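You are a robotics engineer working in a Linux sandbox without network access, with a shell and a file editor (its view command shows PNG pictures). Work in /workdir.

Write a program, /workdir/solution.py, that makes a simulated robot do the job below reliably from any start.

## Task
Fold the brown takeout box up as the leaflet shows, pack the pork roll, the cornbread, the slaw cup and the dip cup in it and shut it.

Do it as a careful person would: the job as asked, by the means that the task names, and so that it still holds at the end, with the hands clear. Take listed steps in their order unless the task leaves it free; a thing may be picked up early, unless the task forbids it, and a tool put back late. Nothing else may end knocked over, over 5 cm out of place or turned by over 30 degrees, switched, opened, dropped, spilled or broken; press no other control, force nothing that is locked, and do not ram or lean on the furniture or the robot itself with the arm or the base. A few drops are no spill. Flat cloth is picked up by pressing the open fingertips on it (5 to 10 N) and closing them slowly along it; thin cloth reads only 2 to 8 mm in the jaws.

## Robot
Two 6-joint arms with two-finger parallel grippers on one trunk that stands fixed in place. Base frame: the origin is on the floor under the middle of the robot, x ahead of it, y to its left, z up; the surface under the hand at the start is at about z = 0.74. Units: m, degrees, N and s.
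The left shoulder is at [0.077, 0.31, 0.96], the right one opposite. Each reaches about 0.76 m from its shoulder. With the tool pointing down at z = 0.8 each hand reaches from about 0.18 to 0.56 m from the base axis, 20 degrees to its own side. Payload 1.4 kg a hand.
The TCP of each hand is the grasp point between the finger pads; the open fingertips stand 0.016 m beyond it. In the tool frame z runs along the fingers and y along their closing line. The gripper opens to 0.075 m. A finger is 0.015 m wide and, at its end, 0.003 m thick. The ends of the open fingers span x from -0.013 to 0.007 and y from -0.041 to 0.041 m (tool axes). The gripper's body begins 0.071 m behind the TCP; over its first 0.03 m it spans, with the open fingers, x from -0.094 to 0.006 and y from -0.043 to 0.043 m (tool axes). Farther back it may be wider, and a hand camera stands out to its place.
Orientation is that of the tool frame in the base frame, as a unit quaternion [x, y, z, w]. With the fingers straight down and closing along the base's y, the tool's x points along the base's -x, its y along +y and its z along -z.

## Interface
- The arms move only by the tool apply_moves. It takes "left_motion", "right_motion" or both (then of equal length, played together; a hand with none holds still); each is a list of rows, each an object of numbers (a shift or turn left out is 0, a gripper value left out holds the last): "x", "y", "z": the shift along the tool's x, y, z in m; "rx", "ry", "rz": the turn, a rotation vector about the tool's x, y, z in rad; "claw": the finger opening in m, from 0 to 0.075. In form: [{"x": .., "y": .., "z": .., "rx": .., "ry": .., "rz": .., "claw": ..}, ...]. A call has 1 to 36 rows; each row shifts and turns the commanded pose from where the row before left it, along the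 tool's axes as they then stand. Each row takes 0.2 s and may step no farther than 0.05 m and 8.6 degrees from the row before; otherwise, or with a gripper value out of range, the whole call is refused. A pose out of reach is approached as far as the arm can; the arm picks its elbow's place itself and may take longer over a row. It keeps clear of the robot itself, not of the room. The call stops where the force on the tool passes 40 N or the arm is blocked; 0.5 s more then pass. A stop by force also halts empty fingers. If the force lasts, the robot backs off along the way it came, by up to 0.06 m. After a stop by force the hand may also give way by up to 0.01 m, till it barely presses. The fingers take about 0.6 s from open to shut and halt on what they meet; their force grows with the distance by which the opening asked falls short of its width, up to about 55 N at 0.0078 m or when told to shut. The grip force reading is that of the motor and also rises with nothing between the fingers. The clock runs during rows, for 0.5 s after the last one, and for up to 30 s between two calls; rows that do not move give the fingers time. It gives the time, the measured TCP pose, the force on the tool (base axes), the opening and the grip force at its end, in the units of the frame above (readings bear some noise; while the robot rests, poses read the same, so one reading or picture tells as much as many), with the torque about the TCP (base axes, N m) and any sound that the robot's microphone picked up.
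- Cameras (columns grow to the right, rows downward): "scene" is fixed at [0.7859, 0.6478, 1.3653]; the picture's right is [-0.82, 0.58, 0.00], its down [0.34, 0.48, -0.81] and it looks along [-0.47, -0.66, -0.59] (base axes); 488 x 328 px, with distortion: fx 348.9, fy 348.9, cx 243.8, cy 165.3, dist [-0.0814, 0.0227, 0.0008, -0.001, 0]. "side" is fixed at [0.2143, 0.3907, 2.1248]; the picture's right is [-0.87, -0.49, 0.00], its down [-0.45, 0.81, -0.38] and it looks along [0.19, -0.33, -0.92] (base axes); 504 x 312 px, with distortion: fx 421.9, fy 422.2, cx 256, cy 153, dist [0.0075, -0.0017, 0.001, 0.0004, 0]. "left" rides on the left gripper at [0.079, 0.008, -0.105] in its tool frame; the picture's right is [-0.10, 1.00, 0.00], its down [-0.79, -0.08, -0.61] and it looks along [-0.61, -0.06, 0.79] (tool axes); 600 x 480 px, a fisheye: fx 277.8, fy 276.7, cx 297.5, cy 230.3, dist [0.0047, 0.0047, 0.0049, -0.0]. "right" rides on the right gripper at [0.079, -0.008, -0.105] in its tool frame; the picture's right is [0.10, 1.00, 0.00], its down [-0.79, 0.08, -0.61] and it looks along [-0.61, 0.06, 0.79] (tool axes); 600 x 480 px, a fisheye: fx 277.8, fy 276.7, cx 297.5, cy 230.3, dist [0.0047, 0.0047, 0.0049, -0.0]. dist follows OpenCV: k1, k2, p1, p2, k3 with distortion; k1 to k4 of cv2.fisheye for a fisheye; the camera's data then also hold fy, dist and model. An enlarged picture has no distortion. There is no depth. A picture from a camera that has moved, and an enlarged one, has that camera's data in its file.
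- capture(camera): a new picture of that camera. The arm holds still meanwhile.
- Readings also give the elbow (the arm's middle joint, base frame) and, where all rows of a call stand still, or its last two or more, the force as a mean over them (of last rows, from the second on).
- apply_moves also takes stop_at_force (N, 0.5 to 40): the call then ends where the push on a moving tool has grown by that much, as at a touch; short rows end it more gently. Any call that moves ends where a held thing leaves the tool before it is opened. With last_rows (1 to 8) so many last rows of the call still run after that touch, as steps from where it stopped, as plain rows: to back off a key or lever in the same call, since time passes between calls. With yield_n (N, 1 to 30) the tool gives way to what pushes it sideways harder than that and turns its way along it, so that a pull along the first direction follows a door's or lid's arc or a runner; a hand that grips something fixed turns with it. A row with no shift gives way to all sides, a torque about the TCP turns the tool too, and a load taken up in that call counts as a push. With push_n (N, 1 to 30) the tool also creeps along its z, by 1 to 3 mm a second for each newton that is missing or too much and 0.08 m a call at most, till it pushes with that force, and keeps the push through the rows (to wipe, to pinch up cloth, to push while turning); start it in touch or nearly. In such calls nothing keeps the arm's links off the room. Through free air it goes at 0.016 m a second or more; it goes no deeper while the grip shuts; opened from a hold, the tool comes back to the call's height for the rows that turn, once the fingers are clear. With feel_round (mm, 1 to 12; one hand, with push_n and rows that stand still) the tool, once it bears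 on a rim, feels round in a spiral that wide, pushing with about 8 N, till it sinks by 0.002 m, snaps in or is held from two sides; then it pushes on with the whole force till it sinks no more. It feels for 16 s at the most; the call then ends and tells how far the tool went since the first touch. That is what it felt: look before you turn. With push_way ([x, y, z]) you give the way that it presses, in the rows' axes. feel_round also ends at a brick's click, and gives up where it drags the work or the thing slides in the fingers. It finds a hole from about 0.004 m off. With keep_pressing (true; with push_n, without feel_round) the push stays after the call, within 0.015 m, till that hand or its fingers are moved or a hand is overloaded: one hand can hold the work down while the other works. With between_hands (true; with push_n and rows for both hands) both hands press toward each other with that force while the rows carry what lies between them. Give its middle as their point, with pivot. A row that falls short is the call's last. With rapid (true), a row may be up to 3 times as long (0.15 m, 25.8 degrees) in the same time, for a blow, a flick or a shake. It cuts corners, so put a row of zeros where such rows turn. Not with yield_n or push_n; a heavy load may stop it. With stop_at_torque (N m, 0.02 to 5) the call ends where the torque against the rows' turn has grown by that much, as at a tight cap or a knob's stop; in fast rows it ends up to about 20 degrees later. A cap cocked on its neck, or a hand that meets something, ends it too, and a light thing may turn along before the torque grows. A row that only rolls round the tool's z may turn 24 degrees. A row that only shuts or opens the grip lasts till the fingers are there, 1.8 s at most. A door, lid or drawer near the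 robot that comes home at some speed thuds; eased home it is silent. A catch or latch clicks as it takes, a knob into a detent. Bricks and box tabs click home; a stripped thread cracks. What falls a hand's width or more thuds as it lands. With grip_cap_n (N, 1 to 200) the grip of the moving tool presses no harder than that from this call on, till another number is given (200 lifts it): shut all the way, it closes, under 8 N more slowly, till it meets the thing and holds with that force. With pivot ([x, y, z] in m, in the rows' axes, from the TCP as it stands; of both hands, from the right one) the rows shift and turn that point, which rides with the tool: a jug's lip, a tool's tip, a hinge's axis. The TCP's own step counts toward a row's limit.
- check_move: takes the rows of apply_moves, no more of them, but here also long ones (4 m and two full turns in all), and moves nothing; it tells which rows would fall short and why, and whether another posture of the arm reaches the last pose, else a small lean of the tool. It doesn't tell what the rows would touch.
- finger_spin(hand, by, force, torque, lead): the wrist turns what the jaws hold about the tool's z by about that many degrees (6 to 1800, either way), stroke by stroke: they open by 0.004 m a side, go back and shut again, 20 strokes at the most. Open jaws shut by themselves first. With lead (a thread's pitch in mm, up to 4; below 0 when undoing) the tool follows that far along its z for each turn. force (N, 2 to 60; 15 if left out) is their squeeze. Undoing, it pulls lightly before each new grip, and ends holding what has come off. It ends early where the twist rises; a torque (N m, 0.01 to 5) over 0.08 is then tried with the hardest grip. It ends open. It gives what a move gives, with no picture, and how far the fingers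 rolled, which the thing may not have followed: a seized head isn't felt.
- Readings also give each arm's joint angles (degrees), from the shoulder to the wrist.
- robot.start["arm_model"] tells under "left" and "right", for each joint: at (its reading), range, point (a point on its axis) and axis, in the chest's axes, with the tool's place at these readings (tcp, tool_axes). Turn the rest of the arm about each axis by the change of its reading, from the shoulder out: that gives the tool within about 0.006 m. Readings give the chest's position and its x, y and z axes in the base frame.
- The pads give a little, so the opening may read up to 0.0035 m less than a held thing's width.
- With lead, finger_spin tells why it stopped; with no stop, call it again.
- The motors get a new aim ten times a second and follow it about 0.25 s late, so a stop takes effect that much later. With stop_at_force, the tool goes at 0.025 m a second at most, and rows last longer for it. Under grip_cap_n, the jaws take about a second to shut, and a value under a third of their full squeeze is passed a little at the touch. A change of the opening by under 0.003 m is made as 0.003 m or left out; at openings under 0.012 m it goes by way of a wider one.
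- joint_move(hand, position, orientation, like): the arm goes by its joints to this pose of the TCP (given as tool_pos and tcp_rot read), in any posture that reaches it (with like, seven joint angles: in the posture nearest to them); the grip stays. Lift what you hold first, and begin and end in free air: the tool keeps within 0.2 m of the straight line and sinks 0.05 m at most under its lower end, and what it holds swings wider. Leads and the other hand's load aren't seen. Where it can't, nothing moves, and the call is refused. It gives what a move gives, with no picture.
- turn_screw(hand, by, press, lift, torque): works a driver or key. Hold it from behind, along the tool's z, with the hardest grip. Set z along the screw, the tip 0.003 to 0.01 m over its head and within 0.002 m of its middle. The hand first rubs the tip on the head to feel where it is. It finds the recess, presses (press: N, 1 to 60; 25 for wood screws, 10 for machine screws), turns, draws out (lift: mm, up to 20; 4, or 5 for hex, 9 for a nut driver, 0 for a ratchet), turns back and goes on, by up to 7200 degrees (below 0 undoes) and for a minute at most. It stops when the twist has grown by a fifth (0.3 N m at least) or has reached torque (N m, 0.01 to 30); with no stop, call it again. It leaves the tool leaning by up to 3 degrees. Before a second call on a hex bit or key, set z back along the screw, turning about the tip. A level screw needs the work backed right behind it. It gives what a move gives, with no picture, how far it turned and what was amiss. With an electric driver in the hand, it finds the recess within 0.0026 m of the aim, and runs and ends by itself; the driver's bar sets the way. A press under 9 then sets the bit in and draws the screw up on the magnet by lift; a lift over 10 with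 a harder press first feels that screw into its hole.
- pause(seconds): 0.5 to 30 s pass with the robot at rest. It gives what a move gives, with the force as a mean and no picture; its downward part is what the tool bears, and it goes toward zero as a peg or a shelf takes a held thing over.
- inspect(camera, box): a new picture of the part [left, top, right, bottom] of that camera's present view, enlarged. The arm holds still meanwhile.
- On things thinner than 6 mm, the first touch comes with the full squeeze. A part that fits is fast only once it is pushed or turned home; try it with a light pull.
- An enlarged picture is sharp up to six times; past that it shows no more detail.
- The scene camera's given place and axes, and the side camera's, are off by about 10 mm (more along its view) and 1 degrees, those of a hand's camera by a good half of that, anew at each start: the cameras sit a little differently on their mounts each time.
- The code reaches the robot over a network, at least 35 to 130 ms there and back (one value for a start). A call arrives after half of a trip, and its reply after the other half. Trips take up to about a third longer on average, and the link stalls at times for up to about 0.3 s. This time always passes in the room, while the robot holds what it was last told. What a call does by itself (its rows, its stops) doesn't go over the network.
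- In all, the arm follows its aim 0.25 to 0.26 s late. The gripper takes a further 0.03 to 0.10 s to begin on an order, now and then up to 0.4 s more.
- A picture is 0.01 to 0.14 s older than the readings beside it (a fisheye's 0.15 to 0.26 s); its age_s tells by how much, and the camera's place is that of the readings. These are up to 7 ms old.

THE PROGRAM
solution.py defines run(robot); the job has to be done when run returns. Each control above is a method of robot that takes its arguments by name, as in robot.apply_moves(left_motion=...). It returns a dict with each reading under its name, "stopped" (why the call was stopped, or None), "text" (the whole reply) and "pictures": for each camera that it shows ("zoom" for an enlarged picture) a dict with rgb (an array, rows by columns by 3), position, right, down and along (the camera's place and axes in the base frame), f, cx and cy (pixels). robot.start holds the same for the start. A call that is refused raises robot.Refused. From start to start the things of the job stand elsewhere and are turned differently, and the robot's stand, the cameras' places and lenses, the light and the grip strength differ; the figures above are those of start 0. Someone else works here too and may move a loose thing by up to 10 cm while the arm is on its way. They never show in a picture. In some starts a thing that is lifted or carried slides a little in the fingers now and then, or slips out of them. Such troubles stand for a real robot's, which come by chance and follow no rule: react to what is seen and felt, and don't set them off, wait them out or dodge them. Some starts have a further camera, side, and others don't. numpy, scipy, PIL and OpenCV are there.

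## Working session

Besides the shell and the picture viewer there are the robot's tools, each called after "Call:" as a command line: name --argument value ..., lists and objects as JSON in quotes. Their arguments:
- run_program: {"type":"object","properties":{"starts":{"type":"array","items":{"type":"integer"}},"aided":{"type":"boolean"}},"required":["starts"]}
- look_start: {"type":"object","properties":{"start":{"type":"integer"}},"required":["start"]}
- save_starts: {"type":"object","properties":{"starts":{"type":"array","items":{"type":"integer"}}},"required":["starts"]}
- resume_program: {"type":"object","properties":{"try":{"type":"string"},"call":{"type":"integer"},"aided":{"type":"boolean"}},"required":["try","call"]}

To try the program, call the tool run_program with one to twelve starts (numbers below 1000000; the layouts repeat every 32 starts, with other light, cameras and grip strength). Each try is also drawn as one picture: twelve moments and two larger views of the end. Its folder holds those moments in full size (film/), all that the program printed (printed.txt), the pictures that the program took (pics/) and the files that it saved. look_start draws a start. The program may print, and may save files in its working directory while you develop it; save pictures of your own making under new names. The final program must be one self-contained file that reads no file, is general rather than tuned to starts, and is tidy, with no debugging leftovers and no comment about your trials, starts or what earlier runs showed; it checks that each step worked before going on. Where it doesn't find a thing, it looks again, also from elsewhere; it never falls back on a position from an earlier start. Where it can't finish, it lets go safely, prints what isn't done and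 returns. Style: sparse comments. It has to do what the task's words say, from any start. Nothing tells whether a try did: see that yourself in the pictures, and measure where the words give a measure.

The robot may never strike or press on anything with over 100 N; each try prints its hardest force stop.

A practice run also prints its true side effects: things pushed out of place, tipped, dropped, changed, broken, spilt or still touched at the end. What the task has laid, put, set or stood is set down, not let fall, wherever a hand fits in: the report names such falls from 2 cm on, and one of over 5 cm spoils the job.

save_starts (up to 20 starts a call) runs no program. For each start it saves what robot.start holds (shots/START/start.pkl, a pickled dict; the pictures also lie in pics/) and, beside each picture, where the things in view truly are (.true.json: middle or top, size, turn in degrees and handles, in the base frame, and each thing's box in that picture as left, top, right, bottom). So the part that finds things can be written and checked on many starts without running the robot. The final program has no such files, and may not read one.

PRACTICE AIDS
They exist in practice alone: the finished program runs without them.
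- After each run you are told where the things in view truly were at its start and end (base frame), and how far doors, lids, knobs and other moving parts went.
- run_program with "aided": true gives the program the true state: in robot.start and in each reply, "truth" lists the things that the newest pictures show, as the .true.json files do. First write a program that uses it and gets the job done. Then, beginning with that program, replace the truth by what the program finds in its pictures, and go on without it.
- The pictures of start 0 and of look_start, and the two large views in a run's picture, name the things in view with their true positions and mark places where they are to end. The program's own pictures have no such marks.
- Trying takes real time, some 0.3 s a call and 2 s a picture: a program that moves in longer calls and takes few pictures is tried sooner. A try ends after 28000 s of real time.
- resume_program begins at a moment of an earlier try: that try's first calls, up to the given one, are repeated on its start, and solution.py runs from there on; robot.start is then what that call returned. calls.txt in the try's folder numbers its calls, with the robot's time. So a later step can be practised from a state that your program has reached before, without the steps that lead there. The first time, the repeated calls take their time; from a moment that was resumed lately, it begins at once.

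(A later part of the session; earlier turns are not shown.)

```bash
cd /workdir && cat src/d_arm.py src/f_cell.py
```

```text
# Joint offsets, the shoulder's shift and turn, the camera's shift and turn, the fingertip's shift, and the joints' sag.
CAL_SIGMA = np.r_[1, 1.5, 2, 4, 3, 3, [0.012] * 3, [0.008] * 3, 0.008, 0.008, 0.012, [0.02] * 3, 0.002, 0.001, 0.002, 1.5, 1.5, 3, 3]
LAG = 0.085
FRICTION = vec(0.28, 0.62, 0.46, 0.35, 0.35, 0.43)
SHORTFALL = re.compile(r'(left|right) hand out of reach.*?\(row (\d+):.*?short by ([\d.]+) m')
SOUNDS = re.compile(r'heard: (.*)')


class Arm:
    """Poses are the fingertip's place and the tool's axes: raw as read, cmd as commanded, goal as truly wanted."""

    def __init__(self, robot, name):
        self.robot, self.name, self.other = robot, name, None
        self.cal, self.bias, self.going = np.zeros(len(CAL_SIGMA)), np.zeros(6), np.zeros(6)
        self.shift = self.burden = ZERO
        self.read(robot.start)
        self.cmd = self.goal = self.raw
        self.claw, self.adrift, self.moving, self.watched, self.clicks, self.overloads = WIDE, False, False, None, 0, 0
        p, R = told_pose(robot.start['pictures'][name])
        self.mount = self.raw[1].T @ (p - self.raw[0]), self.raw[1].T @ R

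    def read(self, reply):
        if self.name + '_tool_pos' in reply:
            R = Rot.from_quat(reply[self.name + '_tcp_rot']).as_matrix()
            self.raw = np.array(reply[self.name + '_tool_pos']) + R @ TIP, R
            self.width, self.squeeze = reply[self.name + '_gripper_width'], reply[self.name + '_finger_force']
            self.reply = reply

    def offsets(self, q, cal):
        """How far the joints truly stand from their readings."""
        pts, R = links(self.name, q)
        mass, out = pts[4] - R @ vec(0.04, 0, 0.13), hor(q[..., 0])
        levers = [((mass - p) * way).sum(-1) for p, way in zip(pts, (out, out, out, np.cross(UP, out)))]
        return cal[:6] + np.stack([0 * levers[0], *levers, 0 * levers[0]], -1) * np.r_[0, cal[21:25], 0] / 0.3

    def mounted(self, points, cal):
        s = shoulder(self.name)
        return (points - s) @ expm(cal[9:12]).T + s + cal[6:9] + self.shift

    def pose(self, q, cal=None):
        cal = self.cal if cal is None else cal
        p, R = fk(self.name, q + self.offsets(q, cal))
        return self.mounted(p + R @ cal[18:21], cal), expm(cal[9:12]) @ R

    def body(self, q, width=0.0, shape=body):
        centres, radii = shape(self.name, q + self.offsets(q, self.cal), width)
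        return np.float32(self.mounted(centres, self.cal)), radii

    def solve(self, tip, R):
        """Joint readings that put the fingertip there, and the degrees left to the nearest limit."""
        cal, B, s = self.cal, expm(self.cal[9:12]), shoulder(self.name)
        q, reach = ik(self.name, (tip - cal[6:9] - self.shift - s) @ B + s - B.T @ R @ cal[18:21], B.T @ R)
        q = q - self.offsets(q - cal[:6], cal)
        return q, np.minimum(slack(q), reach * 600)

    def joints(self, tip, R):
        return self.solve(tip, R)[0]

    def lens(self, cal):
        p, R = self.mount
        return p + R @ cal[12:15] - cal[18:21], R @ expm(cal[15:18])

    def camera(self, q, cal=None):
        cal = self.cal if cal is None else cal
        (p, R), (eye, axes) = self.pose(q, cal), self.lens(cal)
        return p + R @ eye, R @ axes

    def tip_pixel(self, picture, y, cal, back=0.0):
        eye, axes = self.lens(cal)
        return project(picture, (vec(0.0055, y, -back) - eye) @ axes)

    @property
    def q(self):
        return ik(self.name, *self.raw)[0]

    @property
    def pos(self):
        return self.pose(self.q)[0]

    def target(self, tip, R, force=ZERO, torque=ZERO, going=0):
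        """What to command so that the soft joints get there and push with this force."""
        q = self.joints(tip, R)
        twist = jacobian(self.name, q).T @ np.r_[force + self.burden, torque]
        return fk(self.name, q + self.bias + going * FRICTION + np.degrees(twist / GAINS))

    def bearable(self, tip, R, force, lag=LAG):
        """The share of this force under which the tool still counts as following."""
        return min(1.0, lag / max(norm(self.target(tip, R, force)[0] - self.target(tip, R)[0]), 1e-6))

    def targets(self, way):
        q, found = self.joints(*self.goal), []
        for point in way:
            q, before = self.joints(point.tip, point.R), q
            self.going = np.clip(self.going + wrap(q - before) / 0.25, -1, 1)
            found.append(self.target(*point[:4], self.going))
        self.goal = way[-1][:2]
        return [self.cmd] + found

    def path(self, way, **options):
        play({self: way}, **options)

    def go(self, tip, R=None, **options):
        self.path([Point(tip, self.goal[1] if R is None else R)], **options)

    def grip(self, claw, cap):
        self.path([Point(*self.goal, claw=claw, rows=2)], grip_cap_n=cap)

    def check(self, within=0.013):
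        if norm(self.pos - self.goal[0]) > within:
            log('   off by', (self.pos - self.goal[0]) * 1000, self.bias, self.going)  #D
            raise Failed(f'something is in the way of the {self.name} hand')

    def settle(self, times=3):
        for k in range(times):
            p, R = self.pose(self.q)
            SETTLE.write(f'{TAP.n} {self.name} {k} {np.round((p - self.goal[0]) * 1000, 1)} {np.round(wrap(self.joints(*self.goal) - self.q), 2).tolist()} {np.round(self.going, 1)} {np.round(self.bias, 2).tolist()}\n')  #D
            if norm(self.goal[0] - p) < 0.0015 + 0.0006 * k and norm(logm(self.goal[1] @ R.T)) < 0.015 + 0.005 * k:
                break
            error = wrap(self.joints(*self.goal) - self.q)
            back = (error * self.going < 0) & (np.abs(error) > 0.1)
            self.bias = np.clip(self.bias + 0.9 * error * ~back, -2, 2)
            self.going = np.where(back, np.sign(error), self.going)
            self.go(*self.goal)

    def calm(self):
        """Waits till both arms are at rest, since their cameras' pictures come late."""
        for _ in range(4):
            if self.moving or self.other.moving:
                reply = self.robot.pause(seconds=0.5)
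                for arm in self, self.other:
                    before = arm.raw
                    arm.read(reply)
                    arm.moving = apart(before, arm.raw) > 0.003

    def take_stock(self):
        self.goal = self.pose(self.q)

    def resync(self):
        """In free air, makes the commanded pose known again after a call that ended early."""
        p, R = self.cmd = self.raw
        try:
            self.read(self.robot.joint_move(hand=self.name, position=list(p - R @ TIP), orientation=list(Rot.from_matrix(R).as_quat()),
                                            like=list(self.reply[self.name + '_joint angles'])))
            self.adrift = False
        except self.robot.Refused:
            pass
        self.take_stock()


Point = namedtuple('Point', 'tip R force torque claw rows', defaults=(ZERO, ZERO, None, 1))


def blend(a, b, share):
    return a[0] + (b[0] - a[0]) * share, a[1] @ expm(logm(a[1].T @ b[1]) * share)


def row(a, b):
    return np.r_[a[1].T @ (b[0] - a[0] - (b[1] - a[1]) @ TIP), logm(a[1].T @ b[1])]


def apart(a, b):
    return norm(row(a, b) * [1, 1, 1, 0.12, 0.12, 0.12])


def send(poses, claws, options):
    """Commands the poses row by row; tells why that was stopped, if it was, and which hands fell short."""
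    arms = list(poses)
    for first in range(0, len(claws[arms[0]]), 36):
        rows = range(first, min(first + 36, len(claws[arms[0]])))
        motions = {arm.name + '_motion': [dict(zip(('x', 'y', 'z', 'rx', 'ry', 'rz'), row(*poses[arm][i:i + 2]).tolist()), **claws[arm][i]) for i in rows]
                   for arm in arms}
        reply = arms[0].robot.apply_moves(**motions, **options)
        short = {name: (first + int(number), float(by)) for name, number, by in SHORTFALL.findall(reply['text'])}
        last = min([number for number, _ in short.values()] + [rows.stop])
        arms[0].clicks += ''.join(SOUNDS.findall(reply['text'])[:1]).count('click')
        for arm in arms[0], arms[0].other:
            arm.read(reply)
        for arm in arms:
            a, b = poses[arm][last - 1:last + 1]
            arm.cmd, arm.moving, arm.watched = arm.raw if reply['stopped'] else b, True, None
            if arm.name in short and not reply['stopped']:
                arm.cmd = blend(a, b, max(0, 1 - short[arm.name][1] / (norm(b[0] - a[0]) + 1e-6)))
            arm.adrift |= bool(reply['stopped']) or arm.name in short
            arm.overloads += 'passed its limit' in (reply['stopped'] or '')
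        if reply['stopped'] or short:
            return reply['stopped'] or '', short
    return '', {}


def play(ways, step=0.03, turn=7.5, slips=3, **options):
    """Takes one or both hands through their points at the same moments. It goes on so many times after card has slipped from the fingers,
    or after the second hand has fallen short."""
    arms = list(ways)
    targets = {arm: arm.targets(ways[arm]) for arm in arms}
    poses, claws = {arm: [arm.cmd] for arm in arms}, {arm: [] for arm in arms}
    for k in range(len(ways[arms[0]])):
        legs = [row(*targets[arm][k:k + 2]) for arm in arms]
        count = int(max(max(norm(leg[:3]) / step + 1, np.degrees(norm(leg[3:])) / turn + 1, ways[arm][k].rows) for leg, arm in zip(legs, arms)))
        for arm in arms:
            claw = ways[arm][k].claw
            arm.claw = arm.claw if claw is None else float(np.clip(claw, 0, WIDE))
            poses[arm] += [blend(*targets[arm][k:k + 2], (i + 1) / count) for i in range(count)]
            claws[arm] += [{} if claw is None else {'claw': arm.claw}] + [{}] * (count - 1)
    stopped, short = send(poses, claws, options)
    if slips and ('left the tool' in stopped or not stopped and short and arms[0].name not in short):
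        k = np.argmin([apart(arms[0].pose(arms[0].q), point) for point in ways[arms[0]]])
        play({arm: way[k:] for arm, way in ways.items() if arm.name not in short}, step, turn, slips - 1, **options)
    elif stopped or apart(arms[0].cmd, poses[arms[0]][-1]) > 0.025:
        raise Failed(f'the {arms[0].name} arm was held up ({stopped or "out of reach"})')


def calibrate(arms, box, views, tips, pictures):
    """Fits each arm's errors, and the blank's pose, to the cameras' places over the blank and to the fingertips' pixels."""
    start, count = box.pose, len(CAL_SIGMA)

    def residuals(x):
        box.set(*(start + x[:3] * [0.02, 0.02, 3]))
        out = [x]
        for i, arm in enumerate(arms):
            cal, tip = x[3 + i * count:3 + (i + 1) * count] * CAL_SIGMA, -arm.mount[0] @ arm.mount[1]
            q, eyes, axes = (np.array(part) for part in zip(*views[arm]))
            p, R = arm.camera(q, cal)
            out += [(p + R @ tip - box.w(eyes + axes @ tip)).ravel() / 0.0008, logm(R @ np.swapaxes(box.R @ axes, 1, 2)).ravel() / 0.004]
            out += [(arm.tip_pixel(pictures[arm.name], y, cal) - uv) / 0.3 for y, *uv in tips[arm]]
        return np.concatenate(out)

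    x = least_squares(residuals, np.zeros(3 + count * len(arms)), max_nfev=6).x
    x = least_squares(residuals, x, loss='soft_l1', f_scale=2, max_nfev=10).x
    for i, arm in enumerate(arms):
        arm.cal = x[3 + i * count:3 + (i + 1) * count] * CAL_SIGMA
    return np.median(np.abs(residuals(x)[len(x):]))


# How unsure the places of a fixed camera and of a hand's camera are, in metres and radians.
ROUGH, FINE = ((0.012, 0.02), (0.012, 0.07)), ((0.0005, 0.001), (0.002, 0.006))
REACHES = 0.04, 0.025, 0.015, 0.008, 0.004, 0.002


class Cell:
    """What is known of the things on the table, and the moves and pictures by which it is learnt."""

    def __init__(self, robot):
        self.robot, self.lenses = robot, robot.start['pictures']
        self.arms = Arm(robot, 'right'), Arm(robot, 'left')
        self.arms[0].other, self.arms[1].other = self.arms[::-1]
        self.gains = {name: balance(picture) for name, picture in self.lenses.items()}
        self.fixed = {name: told_pose(picture) for name, picture in self.lenses.items() if name not in SIDE}
        self.box, self.leaflet, self.table = Box(0.4, 0, 180), None, None
        self.foods, self.packed, self.focus = {}, {}, vec(0, 0.05, 0.02)

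    def contents(self, box):
        return [Food(name, *box.w(x, y, 0)[:2], box.yaw + turn, TABLE + CARD) for name, (x, y, turn) in self.packed.items()]

    def things(self, but=(), box=None):
        """The slabs that the arms must keep off; till all is surveyed, they are taken generously."""
        slabs = self.leaflet.slabs() if self.leaflet else []
        if not self.table:
            return [(middle, R, half + 0.025) for middle, R, half in slabs] + [(vec(0.5, 0, TABLE), np.eye(3), vec(1, 1, 0.045))]
        return slabs + [slab for food in [*self.foods.values(), *self.contents(box or self.box)] if food.name not in but for slab in food.slabs()]

    def balls(self, arm):
        return cloud(arm, arm.q, ik(arm.name, *arm.cmd)[0], arm.claw)

    def way_to(self, arm, tip, R, claw=0.0, other=None):
        arm.shift = ZERO
        way = route(arm, arm.q, arm.joints(tip, R), self.box, self.things(), other or self.balls(arm.other), max(claw, arm.claw))
        return np.r_[[arm.q], way]

    def follow(self, arm, way, claw=0.0):
        if arm.adrift:
            arm.resync()
        arm.bias, arm.burden = np.zeros(6), ZERO
        arm.take_stock()
        arm.path([Point(*pose, claw=claw) for pose in thin(arm, way)], step=0.048, turn=8.4, grip_cap_n=200)

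    def travel(self, arm, tip, R, claw=0.0):
        self.follow(arm, self.way_to(arm, tip, R, claw), claw)

    def rest(self, arm, target, others=()):
        other = [np.concatenate(part) for part in zip(bulk(*self.balls(arm.other)), *others)]
        q = plan_rest(arm, self.lenses[arm.name], target, self.box, self.things(), [eye for eye, _ in self.fixed.values()], other)
        self.travel(arm, *arm.pose(q), arm.claw)
        arm.watched = target

    def watch(self, arms=None, target=None):
        target = self.box.w(self.focus) if target is None else target
        for arm in arms or sorted(self.arms, key=lambda a: -a.pos[2]):
            if arm.watched is None or norm(arm.watched - target) > 0.1:
                self.rest(arm, target)

    def make_way(self, arm, balls):
        if ball_gap(*self.balls(arm), *balls) < 0.06:
            self.rest(arm, self.box.w(self.focus), [bulk(*balls)])

    def clear_for(self, arm, poses):
        """Gets the other arm out of the way of this one's points."""
        q = np.array([arm.joints(*point[:2]) for point in poses])
        self.make_way(arm.other, cloud(arm, q, [loaded(arm.name, a, point[2]) for a, point in zip(q, poses)], WIDE))

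    def shot(self, name, doubts=FINE, zoom=None, picture=None):
        """A new picture; of a fixed camera, the part that shows the given points."""
        self.arms[0].calm()
        arm = {arm.name: arm for arm in self.arms}.get(name)
        eye, R = arm.camera(arm.q) if arm else self.fixed[name]
        if zoom is not None and not arm:
            uv, size = project(self.lenses[name], (zoom - eye) @ R), np.array(self.lenses[name]['rgb'].shape[1::-1])
            part = np.r_[np.clip(uv.min(0) - 10, 0, size - 60), np.clip(uv.max(0) + 10, 60, size)]
            picture = self.robot.inspect(camera=name, box=part.astype(int).tolist())['pictures']['zoom']
        picture = picture or self.robot.capture(camera=name)['pictures'][name]
        balls = [np.concatenate(part) for part in zip(*(a.body(a.q, a.width, screen) for a in self.arms))]
        return Shot(picture, (eye, R), doubts[bool(arm)], self.gains[name], balls, TRUNK)

    def shots(self, P, hands=None):
        return [self.shot(name, zoom=P) for name in [*self.fixed, *(arm.name for arm in hands or self.arms)]]

    def around(self, margin):
        return np.concatenate([self.box.rim() + way * margin for way in (UP, *hor(vec(0, 90, 180, 270)))])

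    def find_things(self):
        """Finds the blank and the leaflet roughly, from other places if need be."""
        shots = [self.shot(name, ROUGH, picture=picture) for name, picture in self.lenses.items()]
        for y, turn in ((0.42, 20), (0.22, 0), (0.32, 45), (None, None)):
            box = find_blank(shots)
            self.leaflet = find_leaflet(shots) if box else None
            if self.leaflet:
                self.box = box
                return
            for arm in self.arms if y else ():
                self.travel(arm, vec(0.27, y * SIDE[arm.name], 1.0), rz(-turn * SIDE[arm.name]) @ frame(lean(0, 15), hor(180)), WIDE)
            shots = [self.shot(name, ROUGH) for name in self.lenses]
        raise Failed('the blank and its leaflet are not to be seen')

    def fingertips(self, arm, pictures):
        """The pixels of the open fingers' tips on which several pictures agree."""
        tips = []
        for y in vec(-1, 1) * (arm.width / 2 + 0.0013):
            guess, lower = (arm.tip_pixel(pictures[0], y, arm.cal, back) for back in (0, 0.01))
            found = [find_fingertip(picture, self.gains[arm.name], guess, guess - lower) for picture in pictures]
            found = np.reshape([uv for uv in found if uv is not None], (-1, 2))
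            log('   tips', arm.name, guess, (found - guess).T)  #D
            found = found[(norm(found - found[:, None]) < 1.5).sum(1) > max(1, len(found) / 2)]
            tips += [(y, *np.median(found, 0))] if len(found) else []
        return tips

    def calibrate(self):
        """Learns each arm's errors from its camera's views of the blank."""
        views, pictures, tips = ({arm: [] for arm in self.arms} for _ in range(3))
        for count in (8, 4, 4):
            for arm in [arm for arm in self.arms if len(views[arm]) < 6 or not tips[arm]]:
                tour = plan_views(arm, self.lenses[arm.name], self.box, self.things(), count)
                self.make_way(arm.other, cloud(arm, tour, tour, WIDE))
                for q in tour:
                    self.travel(arm, *arm.pose(q), WIDE)
                    shot = self.shot(arm.name, ROUGH)
                    pictures[arm].append(shot.lens)
                    if refine(self.box, [shot], REACHES, ZERO)[0] >= 45:
                        views[arm].append((arm.q, self.box.b(shot.eye), self.box.R.T @ shot.R))
            if min(map(len, views.values())) >= 4:
                calibrate(self.arms, self.box, views, tips, self.lenses)
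                tips = {arm: self.fingertips(arm, pictures[arm]) for arm in self.arms}
                note('views', views={a.name: views[a] for a in views}, tips={a.name: tips[a] for a in tips}, box=self.box.pose)  #D
                misfit = calibrate(self.arms, self.box, views, tips, self.lenses)
                log('   misfit %.2f' % misfit, [len(v) for v in views.values()], self.box.pose * [1000, 1000, 1], *[a.cal / CAL_SIGMA for a in self.arms])  #D
                if misfit < 2 and all(len(views[arm]) >= 6 and tips[arm] for arm in self.arms):
                    return
        raise Failed('the hands\' cameras have seen too little of the blank')

    def survey(self):
        """Brings the cameras and the arms into one frame and finds all things in it."""
        self.find_things()
        self.calibrate()
        self.watch()
        for name in self.fixed:
            shot = self.shot(name, ROUGH, self.around(0.04))
            count = refine(self.box, [shot], REACHES, ZERO)[0]
            log('   fixed', name, count, (shot.eye - self.fixed[name][0]) * 1000, np.degrees(logm(shot.R @ self.fixed[name][1].T)))  #D
            self.fixed[name] = (shot.eye, shot.R) if count > 50 else None
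        self.fixed = {name: pose for name, pose in self.fixed.items() if pose}
        shots = [self.shot(name) for name in [*self.fixed, *SIDE]]
        locate(self.leaflet, shots, (0.03, 0.03, 5), (0.02, 0.012, 0.008), 1000)
        table = find_table(shots[:len(self.fixed)] or shots, self.box)
        self.find_foods(Food.KINDS, self.box.w(0, -0.36, 0), 0.36)
        table.bear(np.concatenate([self.box.w(PANELS['base'][3]), [self.leaflet.c]] + [food.balls()[0] for food in self.foods.values()]))
        self.table = table

    def spot(self, name, shots, near, spread, floor=TABLE):
        """Looks for one food in the pictures."""
        others = [slab for food in [*self.foods.values(), *self.contents(self.box)] if food.name != name for slab in food.slabs()]
        others += self.leaflet.slabs() + (self.box.shape() if name == 'pork roll' and floor == TABLE else [])
        found = find_food(name, [shot.without(others) for shot in shots], near, spread, self.box.slabs(), floor)
        note('food', name=name, shots=shots, near=near, spread=spread, others=others, floor=floor, found=found, box=self.box, leaflet=self.leaflet)  #D
        found = judge_food(self, name, found, near, spread, floor)  #D
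        return found

    def find_foods(self, names, near, spread):
        """Finds the foods on the table round that place, else further off."""
        names = sorted(names, key=lambda name: name == 'pork roll')
        for shift, wider in ((ZERO, 0), (vec(0, 0.15, 0), 0.1), (vec(0.1, -0.15, 0), 0.2), (vec(-0.1, 0, 0), 0.3)):
            self.watch(target=near + shift)
            shots = self.shots(near + hor(np.arange(0, 360, 45)) * (spread + wider))
            for name in list(names):
                self.foods.pop(name, None)
                found = self.spot(name, shots, near, spread + wider)
                if found:
                    self.foods[name] = found
                    names.remove(name)
            if not names:
                return
        raise Failed(f'the {names[0]} is not to be seen')

    def look(self, turned=(), spread=0.0, hands=None):
        """Fits the box to new pictures: its pose within the spread, and the hinges that may have turned far."""
        if not hands:
            self.watch()
        shots = [shot.without(self.things()) for shot in self.shots(self.around(spread + 0.02), hands)]
        note('look', shots=shots, box=self.box, turned=turned, spread=spread, things=self.things(), still=bool(hands))  #D
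        seen = any(fit_box(self.box, shots, turned, within, () if hands else WALLS + ('front', 'inner', 'back', 'lid') + TUCKS) for within in (spread, 0.13))
        seen = judge(self, seen)  #D
        if not seen:
            raise Failed('the box is not to be made out')

    def glance(self, arm):
        """Checks from close by that the box is where it was, and takes up the arm's small error."""
        shot = self.shot(arm.name).without(self.things())
        note('glance', shots=[shot], box=self.box, things=self.things(), arm=arm.name, tip=arm.pos)  #D
        tip, box = (arm.pos - shot.eye) @ shot.R, self.box.bent({})
        count = refine(box, [shot], (0.008, 0.004, 0.002), ZERO, {name: 2 for name in NAMES if box.angles[name]})[0]
        share, seen = outline_share(box, [shot])
        log('   glance', arm.name, count, '%.2f' % share, seen, (shot.eye + shot.R @ tip - arm.pos) * 1000)  #D
        if seen > 40 and share < 0.3:
            raise Failed('the box has moved')
        if count > 30:
            arm.shift = arm.shift + capped(shot.eye + shot.R @ tip - arm.pos, 0.005)
```

```bash
cd /workdir && sed -n 1,400p src/e_plan.py
```

```text
Option = namedtuple('Option', 'merit arm sweep R entry balls')
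Pair = namedtuple('Pair', 'merit option spot grip')
Plan = namedtuple('Plan', 'merit arm how')
NO_PLAN = Plan(-np.inf, None, None)


def postures(name, tip, tilts=(0, 10, 20, 30, 40, 50), step=20):
    """Tool axes all round, as seen from the shoulder."""
    az = azimuth(tip - shoulder(name))
    grid = np.array([(a, t, r) for t in tilts for a in np.arange(-180, 180, 360 / max(1, round(t * 0.6))) for r in range(-180, 180, step)], float)
    return rz(az + grid[:, 0]) @ ry(-grid[:, 1]) @ rz(grid[:, 2] - grid[:, 0]) @ np.diag([-1.0, 1, -1])


def room(arm, q, box, things, touched=(), width=0.0):
    """Least distance from the arm to the table, the trunk, the things and the card that it isn't to touch."""
    C, r = arm.body(q, width)
    fingers, rest = (C[..., :FINGERS, :], r[:FINGERS]), (C[..., FINGERS:, :], r[FINGERS:])
    return np.min([slab_gap(*fingers, box.slabs(touched) + things), slab_gap(*rest, box.slabs() + things + TRUNK),
                   (C[..., 32:, 2] - r[32:]).min(-1) - TABLE - CARD], 0)


def guarded(arm, q, width=0.0):
    """Room to the trunk as the robot's own guard reckons it from the asked angles."""
    return slab_gap(*coarse(*body(arm.name, q, width)), TRUNK) - 0.006


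def cloud(arm, q, asked, width=0.0):
    """All the room that the arm takes at these joint angles, as one set of balls."""
    parts = [coarse(*arm.body(np.reshape(q, (-1, 6)), width)), coarse(*body(arm.name, np.reshape(asked, (-1, 6)), width))]
    centres = np.concatenate([part[0] for part in parts])
    return centres.reshape(-1, 3), np.tile(parts[0][1], len(centres))


def merit(lee, gap):
    return np.minimum(np.minimum(lee / 14, gap / 0.012), 1)


def rate(arm, moments, things, stress=1.0):
    """Merit of each posture along moments of (tips, axes, force, box, panels that may be touched, opening); stress weighs a lack of force."""
    lee, share, angles = 99, 1, []
    for tips, Rs, force, *_ in moments:
        q, left = arm.solve(tips, Rs)
        asked = loaded(arm.name, q, force)
        if norm(force) > 8:
            borne = LAG / np.maximum(LAG, norm(fk(arm.name, asked)[0] - fk(arm.name, q)[0]))
            asked, share = q + (asked - q) * borne[:, None], np.minimum(share, borne)
        angles.append((q, asked))
        lee = np.minimum(lee, np.minimum(left, slack(asked) + 3))
    gap = np.where(lee > 5, 1.0, -1.0)
    for (q, asked), (*_, box, touched, width) in zip(angles, moments):
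        ok = gap > 0.002
        if ok.any():
            gap[ok] = np.min([gap[ok], room(arm, q[ok], box, things, touched, width), guarded(arm, asked[ok], width)], 0)
    return merit(lee, gap) + stress * (share - 1)


def route(arm, q0, q1, box, things, other, width):
    """Joint angles along a free way from q0 to q1."""
    def margin(q):
        return np.min([room(arm, q, box, things, (), width) / 0.025, guarded(arm, q, width) / 0.015, slack(q) / 5,
                       ball_gap(*coarse(*body(arm.name, q, width)), *other) / 0.04, (arm.pose(q)[0][..., 2] - TABLE) / 0.03], 0)

    def along(corners, n):
        f = (np.arange(1, n + 1) / n)[:, None]
        legs = corners[..., :-1, None, :] * (1 - f) + corners[..., 1:, None, :] * f
        return legs.reshape(*corners.shape[:-2], -1, 6)

    def cost(corners):
        return np.abs(np.diff(corners, axis=-2) * [1.6, 1.6, 1.2, 1, 1, 1]).max(-1).sum(-1)

    need = min(1.0, 0.85 * margin(np.array([q0, q1])).min())
    best = -np.inf, None
    for spread in (0, 8, 16, 30):
        n = 120 if spread else 1
        shift = RANDOM.normal(size=(n, 1, 6)) * [0.7, 0.7, 0.7, 1.5, 1.5, 2] + [0, -0.8, 0, 0.8, 0, 0]
        vias = q0 + (q1 - q0) * np.sort(RANDOM.uniform(size=(n, 2, 1)), 1) + spread * (shift + 0.4 * RANDOM.normal(size=(n, 2, 6)))
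        ways = np.concatenate([np.tile(q0, (n, 1, 1)), vias, np.tile(q1, (n, 1, 1))], 1)
        ways = ways[np.argsort(cost(ways))]
        rough = margin(along(ways, 3)).min(-1)
        for i in np.argsort(-np.minimum(rough, need), kind='stable')[:8]:
            m = margin(along(ways[i], 14)).min()
            if m > best[0]:
                best = m, ways[i]
            if m >= need:
                return along(ways[i], 14)
    if best[0] < min(0.4, need - 0.2):
        raise Failed(f'no free way for the {arm.name} arm')
    return along(best[1], 14)


def thin(arm, way):
    """Poses along the way, one row apart."""
    tips, Rs = fk(arm.name, way)
    turn = np.degrees(np.arccos(np.clip((np.einsum('nij,nij->n', Rs[1:], Rs[:-1]) - 1) / 2, -1, 1)))
    done = np.r_[0, np.cumsum(np.maximum(norm(np.diff(tips, axis=0)) / 0.04, turn / 7.5) + 1e-9)]
    marks = np.linspace(0, done[-1], int(done[-1]) + 2)[1:]
    return list(zip(*arm.pose(np.stack([np.interp(marks, done, j) for j in way.T], 1))))


def finger_edges():
    depth = np.arange(0, 60, 2.0)
    half = np.interp(depth, (0, 28, 68), (2, 6.5, 23.5))
    return np.array([(x, s * h, -d) for d, h in zip(depth, half) for x in (6, -7 - 0.93 * d) for s in (1, -1)]) / 1000


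EDGES = finger_edges()


def standoff(slab, P, away, Rs, edges=EDGES):
    """How far from P the shut fingers must stand to just touch the slab."""
    middle, R, half = slab
    Q = np.moveaxis((P[..., None, :] - middle + edges @ np.swapaxes(Rs, -1, -2)) @ R, -1, 0)
    v = away @ R + 1e-9
    ends = [(-q / k - abs(h / k), -q / k + abs(h / k)) for q, k, h in zip(Q, v, half)]
    enter, leave = np.max([e[0] for e in ends], 0), np.min([e[1] for e in ends], 0)
    return np.where(leave > enter, leave, -0.03).max(-1)


class Touch:
    """One moment of a push on a panel's outer face, with a thrust toward its hinge."""

    def __init__(self, box, name, radius, along, force, thrust=0.0, width=0.0, lead=0.0):
        self.box, self.name, self.radius, self.along, self.width, self.thrust, self.lead = box, name, radius, along, width, thrust, lead
        self.rounds = 4 if thrust > 1 or name in TUCKS else 1
        O, M = box.hinge(name)
        self.P = O + M @ vec(radius, along, 0)
        self.away = unit(vec(*-M[:2, 2], max(-M[2, 2], 0)))
        self.force = M @ vec(-thrust, 0, force)
        self.turn = expm(unit(np.cross(UP, self.away)) * np.radians(lead))

    def trim(self, drift):
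        return drift

    def level(self, Rs):
        return self.P + UP * np.maximum(0, TABLE + 0.0015 + lowest(Rs) - self.P[2])[..., None]

    def tips(self, Rs):
        P = self.level(Rs)
        return P + self.away * standoff(self.box.slab(self.name), P, self.away, Rs)[..., None]

    def flaw(self, Rs, tips):
        """Loss of merit where the fingers bear too near the hinge or far above their tips, or hang over an edge that they are to lift."""
        angle, slab, P = self.box.angles[self.name], self.box.slab(self.name), self.level(Rs)
        d = (tips - P) @ self.away
        if self.lead:
            high = d - standoff(slab, P, self.away, Rs, EDGES[:20])
            return 15 * high + 6 * np.abs(d) + 0.3 * ramp(high, 0, 0.002) * (self.name in EARS and angle < 55)
        if self.thrust:
            overhang = (standoff(slab, P - UP * 0.008, self.away, Rs) - d) / 0.008
            return 6 * np.abs(d) + np.maximum(0, overhang - 0.15 - angle / 100)
        lever = (d - standoff(self.box.bent({self.name: angle + 12}).slab(self.name), P, self.away, Rs)) / np.radians(12)
        return 6 * np.abs(d) + np.maximum(0, 1 - lever / self.radius / 0.7)


class Sweep:
    """Shut fingers carry a panel through its touches."""

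    def __init__(self, touches, touched=()):
        self.touches, self.touched = touches, touched or (touches[0].name,)

    def postures(self, hand, middle):
        return postures(hand, middle, (0, 10, 20, 30, 40))

    def options(self, arm, things, count):
        """The best unlike postures, each with the place to come from and the balls that the arm sweeps."""
        first, middle = self.touches[0], self.touches[len(self.touches) // 2].P
        Rs = self.postures(arm.name, middle)
        Rs = Rs[arm.solve(middle, self.touches[len(self.touches) // 2].turn @ Rs)[1] > 3]
        if not len(Rs):
            return []
        axes = [t.turn @ Rs for t in self.touches]
        tips = [t.tips(R) for t, R in zip(self.touches, axes)]
        entry = tips[0] + first.away * 0.012 - axes[0][..., 2] * 0.045
        moments = [(entry, axes[0], ZERO, first.box, (), first.width), (tips[0] + first.away * 0.012, axes[0], ZERO, first.box, self.touched, first.width)]
        moments += [(tip, R, t.force, t.box, self.touched, t.width) for tip, R, t in zip(tips, axes, self.touches)]
        flaws = [t.flaw(R, tip) for tip, R, t in zip(tips, axes, self.touches)]
        score = rate(arm, moments, things) - np.max(flaws[1:], 0) - 0.1 * (1 + axes[0][:, 2, 2])
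        out = []
        for i in np.argsort(-score):
            if score[i] < 0.2 or len(out) == count:
                break
            if all(np.trace(Rs[i].T @ o.R) < 2.8 for o in out):
                picks = [moments[k] for k in (0, 2, len(moments) // 2, -3, -1)]
                qs = [arm.joints(m[0][i], m[1][i]) for m in picks]
                out.append(Option(score[i], arm, self, Rs[i], entry[i], cloud(arm, qs[1::2], [loaded(arm.name, q, m[2]) for q, m in zip(qs, picks)])))
        return out


def choices(arm, sweeps, things, count):
    return sorted((option for sweep in sweeps for option in sweep.options(arm, things, count)), key=lambda o: -o.merit)


class Straddle(Touch):
    """A touch by the inner one of the open fingers, with the other outside the front wall."""

    def outward(self, Rs):
        return Rs[..., 1] * np.sign(Rs[..., 1] @ -self.box.R[:, 1])[..., None] * self.width / 2

    def tips(self, Rs):
        return super().tips(Rs) + self.outward(Rs)

    def flaw(self, Rs, tips):
        return 0 * tips[:, 0]


class Saddle(Straddle):
    """The fingers astride the upright front wall, the inner tip that far inside it and below its top.
    It presses steeply, since a front wall that is pushed inward swings the ears into the inner wall's way."""

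    def __init__(self, box, along, inside, below, width, load):
        angle = np.degrees(np.arctan2(inside, -below))
        super().__init__(box.bent({'front': 90, 'top': min(angle, 90), 'inner': max(angle - 90, 0)}), 'inner', 0.03, along, 0, 0, width)
        O, M = self.box.hinge('front')
        self.P, self.rounds = O + M @ vec(span('front') - below, along, inside), 4
        self.away = M @ vec(sind(min(angle + 25, 88)), 0, -cosd(min(angle + 25, 88)))
        self.force = -self.away * load

    def trim(self, drift):
        return drift - self.box.R[:, 1] * max(0, drift @ self.box.R[:, 1] - 0.005)

    def tips(self, Rs):
        return self.P + UP * lowest(Rs)[..., None] + self.outward(Rs)


class FrontSweep(Sweep):
    """Takes the inner wall through stages of (the three creases' angles, the touched panel, radius, force, thrust, opening, lead)."""

    def __init__(self, box, along, stages, saddles=()):
        touches = [Straddle(box.bent(dict(zip(CHAIN, state))), name, radius, along, *rest) for state, name, radius, *rest in stages]
        super().__init__(touches + list(saddles), CHAIN + FRONT_EARS)
        self.skews = (0,) if saddles else (-8, 0, 8)

    def postures(self, hand, middle):
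        yaw, flip, roll, pitch = combos(self.skews, (0, 180), self.skews, np.arange(-40, 41, 8.0))
        return self.touches[0].box.R @ rx(roll) @ ry(pitch) @ rz(yaw + flip) @ frame(-UP, vec(1, 0, 0))


def front_sweep(box, along):
    """Carries the front wall up by the inner wall's edge."""
    now = vec(*(box.angles[name] for name in CHAIN))
    states = [now] + [(front, top, now[2] + more) for front, top, more in ((6, 8, 6), (16, 15, 14), (32, 16, 16), (50, 15, 14), (70, 14, 12), (88, 13, 10)) if front > now[0] + 4]
    under = span('inner') * sind(np.clip(sum(now), 5, 25)) + 0.001
    radii = [span('inner') - np.interp(sum(state), (60, 110), (under, max(under, 0.015))) / sind(np.clip(sum(state), 5, 55)) for state in states]
    return FrontSweep(box, along, [(state, 'inner', radius, 1.2 * (k > 0), np.interp(sum(state), (30, 90), (2.5, 0.5)), 0, 35) for k, (state, radius) in enumerate(zip(states, radii))])


def rollover(box, along):
    """One finger stands the front wall up and carries the inner wall over it, while the other comes down outside."""
    front, top, inner = (box.angles[name] for name in CHAIN)
    hooked = bool(top + inner > 60)
    stages = [((front + (90 - front) * share, top + 2 * k, inner + k), *(('front', 0.046) if hooked else ('inner', 0.015)), k, 0, width, lead)
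              for k, (share, width, lead) in enumerate(((0, 0, 30), (0.3, 0, 25), (0.65, 0.03, 15), (1, 0.05, 5)))]
    stops = (17, -13, 45, 9), (20, -7, 42, 10), (23, 0, 38, 11), (27, 8, 38, 10), (30, 21, 37, 8)
    stops = [(-1, -6, 50, 3), (8, -8, 48, 5)] * hooked + [stop for stop in stops if np.degrees(np.arctan2(stop[0], -stop[1])) > top + inner + 8]
    stops += [(31, 33, 37, 5), (31, 43, 37, 3)]
    return FrontSweep(box, along, stages, [Saddle(box, along, inside / 1000, below / 1000, width / 1000, load) for inside, below, width, load in stops])


class Grip:
    """One moment at which the fingers hold a panel by its faces and turn with it."""

    def __init__(self, box, name, spot, start, swivel):
        O, M = box.hinge(name)
        turn = M @ start.hinge(name)[1].T
        self.box, self.name, self.force, self.width = box, name, ZERO, 0.03 if box is start else 0.012
        self.P, self.away, self.turn = O + M @ spot, M @ hor(azimuth(UP @ M)), expm(-swivel * (logm(turn) @ M[:, 2]) * M[:, 2]) @ turn

    def tips(self, Rs):
        return self.P + 0 * Rs[..., 0]

    def flaw(self, Rs, tips):
        return 0 * tips[:, 0]


class Haul(Sweep):
    def __init__(self, boxes, name, spot, touched, swivel):
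        super().__init__([Grip(box, name, spot, boxes[0], swivel) for box in boxes], touched)
        self.spot = spot

    def postures(self, hand, middle):
        pitch, flip = combos(np.arange(-63, 64, 7.0), (1, -1))
        M = self.touches[0].box.hinge(self.touches[0].name)[1]
        return M @ rz(azimuth(UP @ M) + pitch) @ frame(vec(-1, 0, 0), np.multiply.outer(flip, vec(0, 1, 0)))


def pin_options(arm, spots, boxes, things, load, pull):
    """Poses in which shut fingers can hold the card down: merit, tips, axes and balls."""
    Rs = [postures(arm.name, spot, step=30) for spot in spots]
    tips = np.concatenate([spot + UP * lowest(R)[:, None] for spot, R in zip(spots, Rs)])
    Rs = np.concatenate(Rs)
    force = pull - UP * load
    score = rate(arm, [(tips - Rs[..., 2] * 0.04, Rs, ZERO, boxes[0], (), 0)] + [(tips, Rs, force, b, (), 0) for b in boxes], things)
    tips, Rs, score = tips[score > 0.3], Rs[score > 0.3], score[score > 0.3]
    q = arm.joints(tips, Rs)
    asked = loaded(arm.name, q, force)
    lag = norm(fk(arm.name, asked)[0] - fk(arm.name, q)[0])
    score = score - 2 * lag - 20 * np.maximum(0, lag - 0.08)
    keep = np.argsort(-score)[:900]
    centres, radii = coarse(*body(arm.name, np.stack([q, asked], 1)[keep]))
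    return score[keep], tips[keep], Rs[keep], centres, radii


def crowding(gap):
    return np.minimum(0, gap / 0.045 - 1) * 1.2


def plan_pair(arms, sweeps, spots, load, things):
    """Plans, the best first, for one hand to sweep while the other holds the card down."""
    plans, best = [], -1
    touches = sweeps[0].touches
    boxes = [touches[k].box for k in (0, len(touches) // 2, -1)]
    pull = capped(-max((t.force * [1, 1, 0] for t in touches), key=norm), 0.45 * load)
    for arm in arms:
        options = [o for o in choices(arm, sweeps, things, 12)[:16] if o.merit > best] if best < 0.7 and spots else []
        if not options:
            continue
        held, tips, Rs, centres, radii = pin_options(arm.other, spots, boxes, things, load, pull)
        for option in options if len(held) else []:
            twist = np.max([np.abs(np.cross(t.P - tips, t.force)[:, 2]) for t in option.sweep.touches], 0)
            total = np.minimum(held, option.merit) + 0.2 * (held + option.merit - 2) - 0.6 * twist
            if total.max() < best - 0.1:
                continue
            bound = total + crowding(ball_gap(*bulk(centres[:, 1], radii), *bulk(*option.balls)))
            order, top = np.argsort(-bound), None
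            for part in np.split(order[:240], range(20, min(240, len(order)), 20)):
                if top and bound[part[0]] < max(top.merit + 0.02, best - 0.1):
                    break
                both = total[part] + crowding(ball_gap(centres[part], radii, *option.balls).min(-1))
                k = np.argmax(both)
                if not top or both[k] > top.merit:
                    top = Pair(both[k], option, tips[part[k]], Rs[part[k]])
            plans.append(top)
            best = max(best, top.merit)
    return sorted(plans, key=lambda p: -p.merit)


NIP = 22


class Bite:
    """One finger stands inside the crease while the other takes the panel from outside and rolls it up about the first."""

    def __init__(self, box, name, along, pitch, flip, top):
        O, self.M = box.bent({name: 0}).hinge(name)
        self.box, self.name, self.top, self.length = box, name, top, span(name)
        self.behind = min(0.018, WIDE - 0.008 - self.length)
        self.foot = O + self.M @ vec(-self.behind, 0, CARD / 2) + np.multiply.outer(along, self.M[:, 1])
        self.stance = rx(pitch) @ frame(-UP, np.multiply.outer(flip, vec(0, 1, 0)))
        self.corner = np.where(pitch * flip < 0, 0.005, -0.006) * np.minimum(1, np.abs(pitch) / 5)

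    def point(self, roll, width, lift=0.0, down=0.0, inward=0.0, share=0.0, twist=0.0, **more):
        R = self.M @ ry(-roll) @ self.stance
        across = self.M @ ry(-roll) @ vec(width / 2 + 0.001, 0, 0)
        corner = R[..., 0] * self.corner[..., None]
        force = self.M @ vec(-inward, 0, -down)
        torque = np.cross(corner + across * (2 * share - 1), force) - self.M[:, 1] * twist
        return Point(self.foot + UP * lift + across - corner, R, force, torque, **more)

    def slip(self, arm, roll):
        """How far the inner finger stands from its place."""
        return (arm.pos - self.point(roll, arm.width).tip) * [1, 1, 0]

    def moments(self):
        box, name, angle = self.box, self.name, self.box.angles[self.name]
        poses = [(-2, WIDE, 0.02 + self.length * sind(angle), 0), (-2, WIDE, 0, 12), (0, 0.055, 0, 12),
                 (self.top / 3, 0.065, 0, NIP, NIP * 0.3), (self.top, WIDE, 0, 8), (self.top, 0.055, 0, NIP * 0.8, NIP * 0.2)]
        return [(*self.point(*pose)[:3], box, [name] + [n for n in PANELS if PANELS[n][0] == name], pose[1]) for pose in poses]


def plan_bite(arms, box, name, things):
    along, pitch, flip = combos(vec(-1, 0, 1) * (0.04 if name in WALLS else 0.02), np.arange(-40, 41, 8.0), (1, -1))
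    best = NO_PLAN
    for arm in arms:
        for top in (40, 34, 28):
            score = rate(arm, Bite(box, name, along, pitch, flip, top).moments(), things, 1.7 if name == 'inner' else 1)
            score = score - np.abs(pitch) / 200 - np.abs(along) + top / 100 - 0.4
            i = np.argmax(score)
            if score[i] > best.merit:
                best = Plan(score[i], arm, Bite(box, name, along[i], pitch[i], flip[i], top))
    return best


def between(box, goal, share):
    return Box(*(box.c + (goal.c - box.c) * share)[:2], box.yaw + wrap(goal.yaw - box.yaw) * share, box.angles)


DRAG = 7


def plan_drag(arms, box, goal, table, things):
    """The hand, and the spot and axes in the box's frame, with which the open fingers can drag the card to the goal."""
    yaw, pitch = combos(np.arange(0, 360, 15.0), np.arange(-40, 41, 10.0))
    stances = rz(yaw) @ ry(pitch) @ frame(-UP, vec(1, 0, 0))
    spots = [vec(0, y, CARD) for y in (0, 0.05, 0.12, 0.2) if min(table.inside(b.w(0, y, 0)) for b in (box, goal)) > 0.05]
    best = NO_PLAN
    for arm in arms:
        for spot in spots:
            force = (unit(goal.c - box.c) * 0.55 - UP) * DRAG
```

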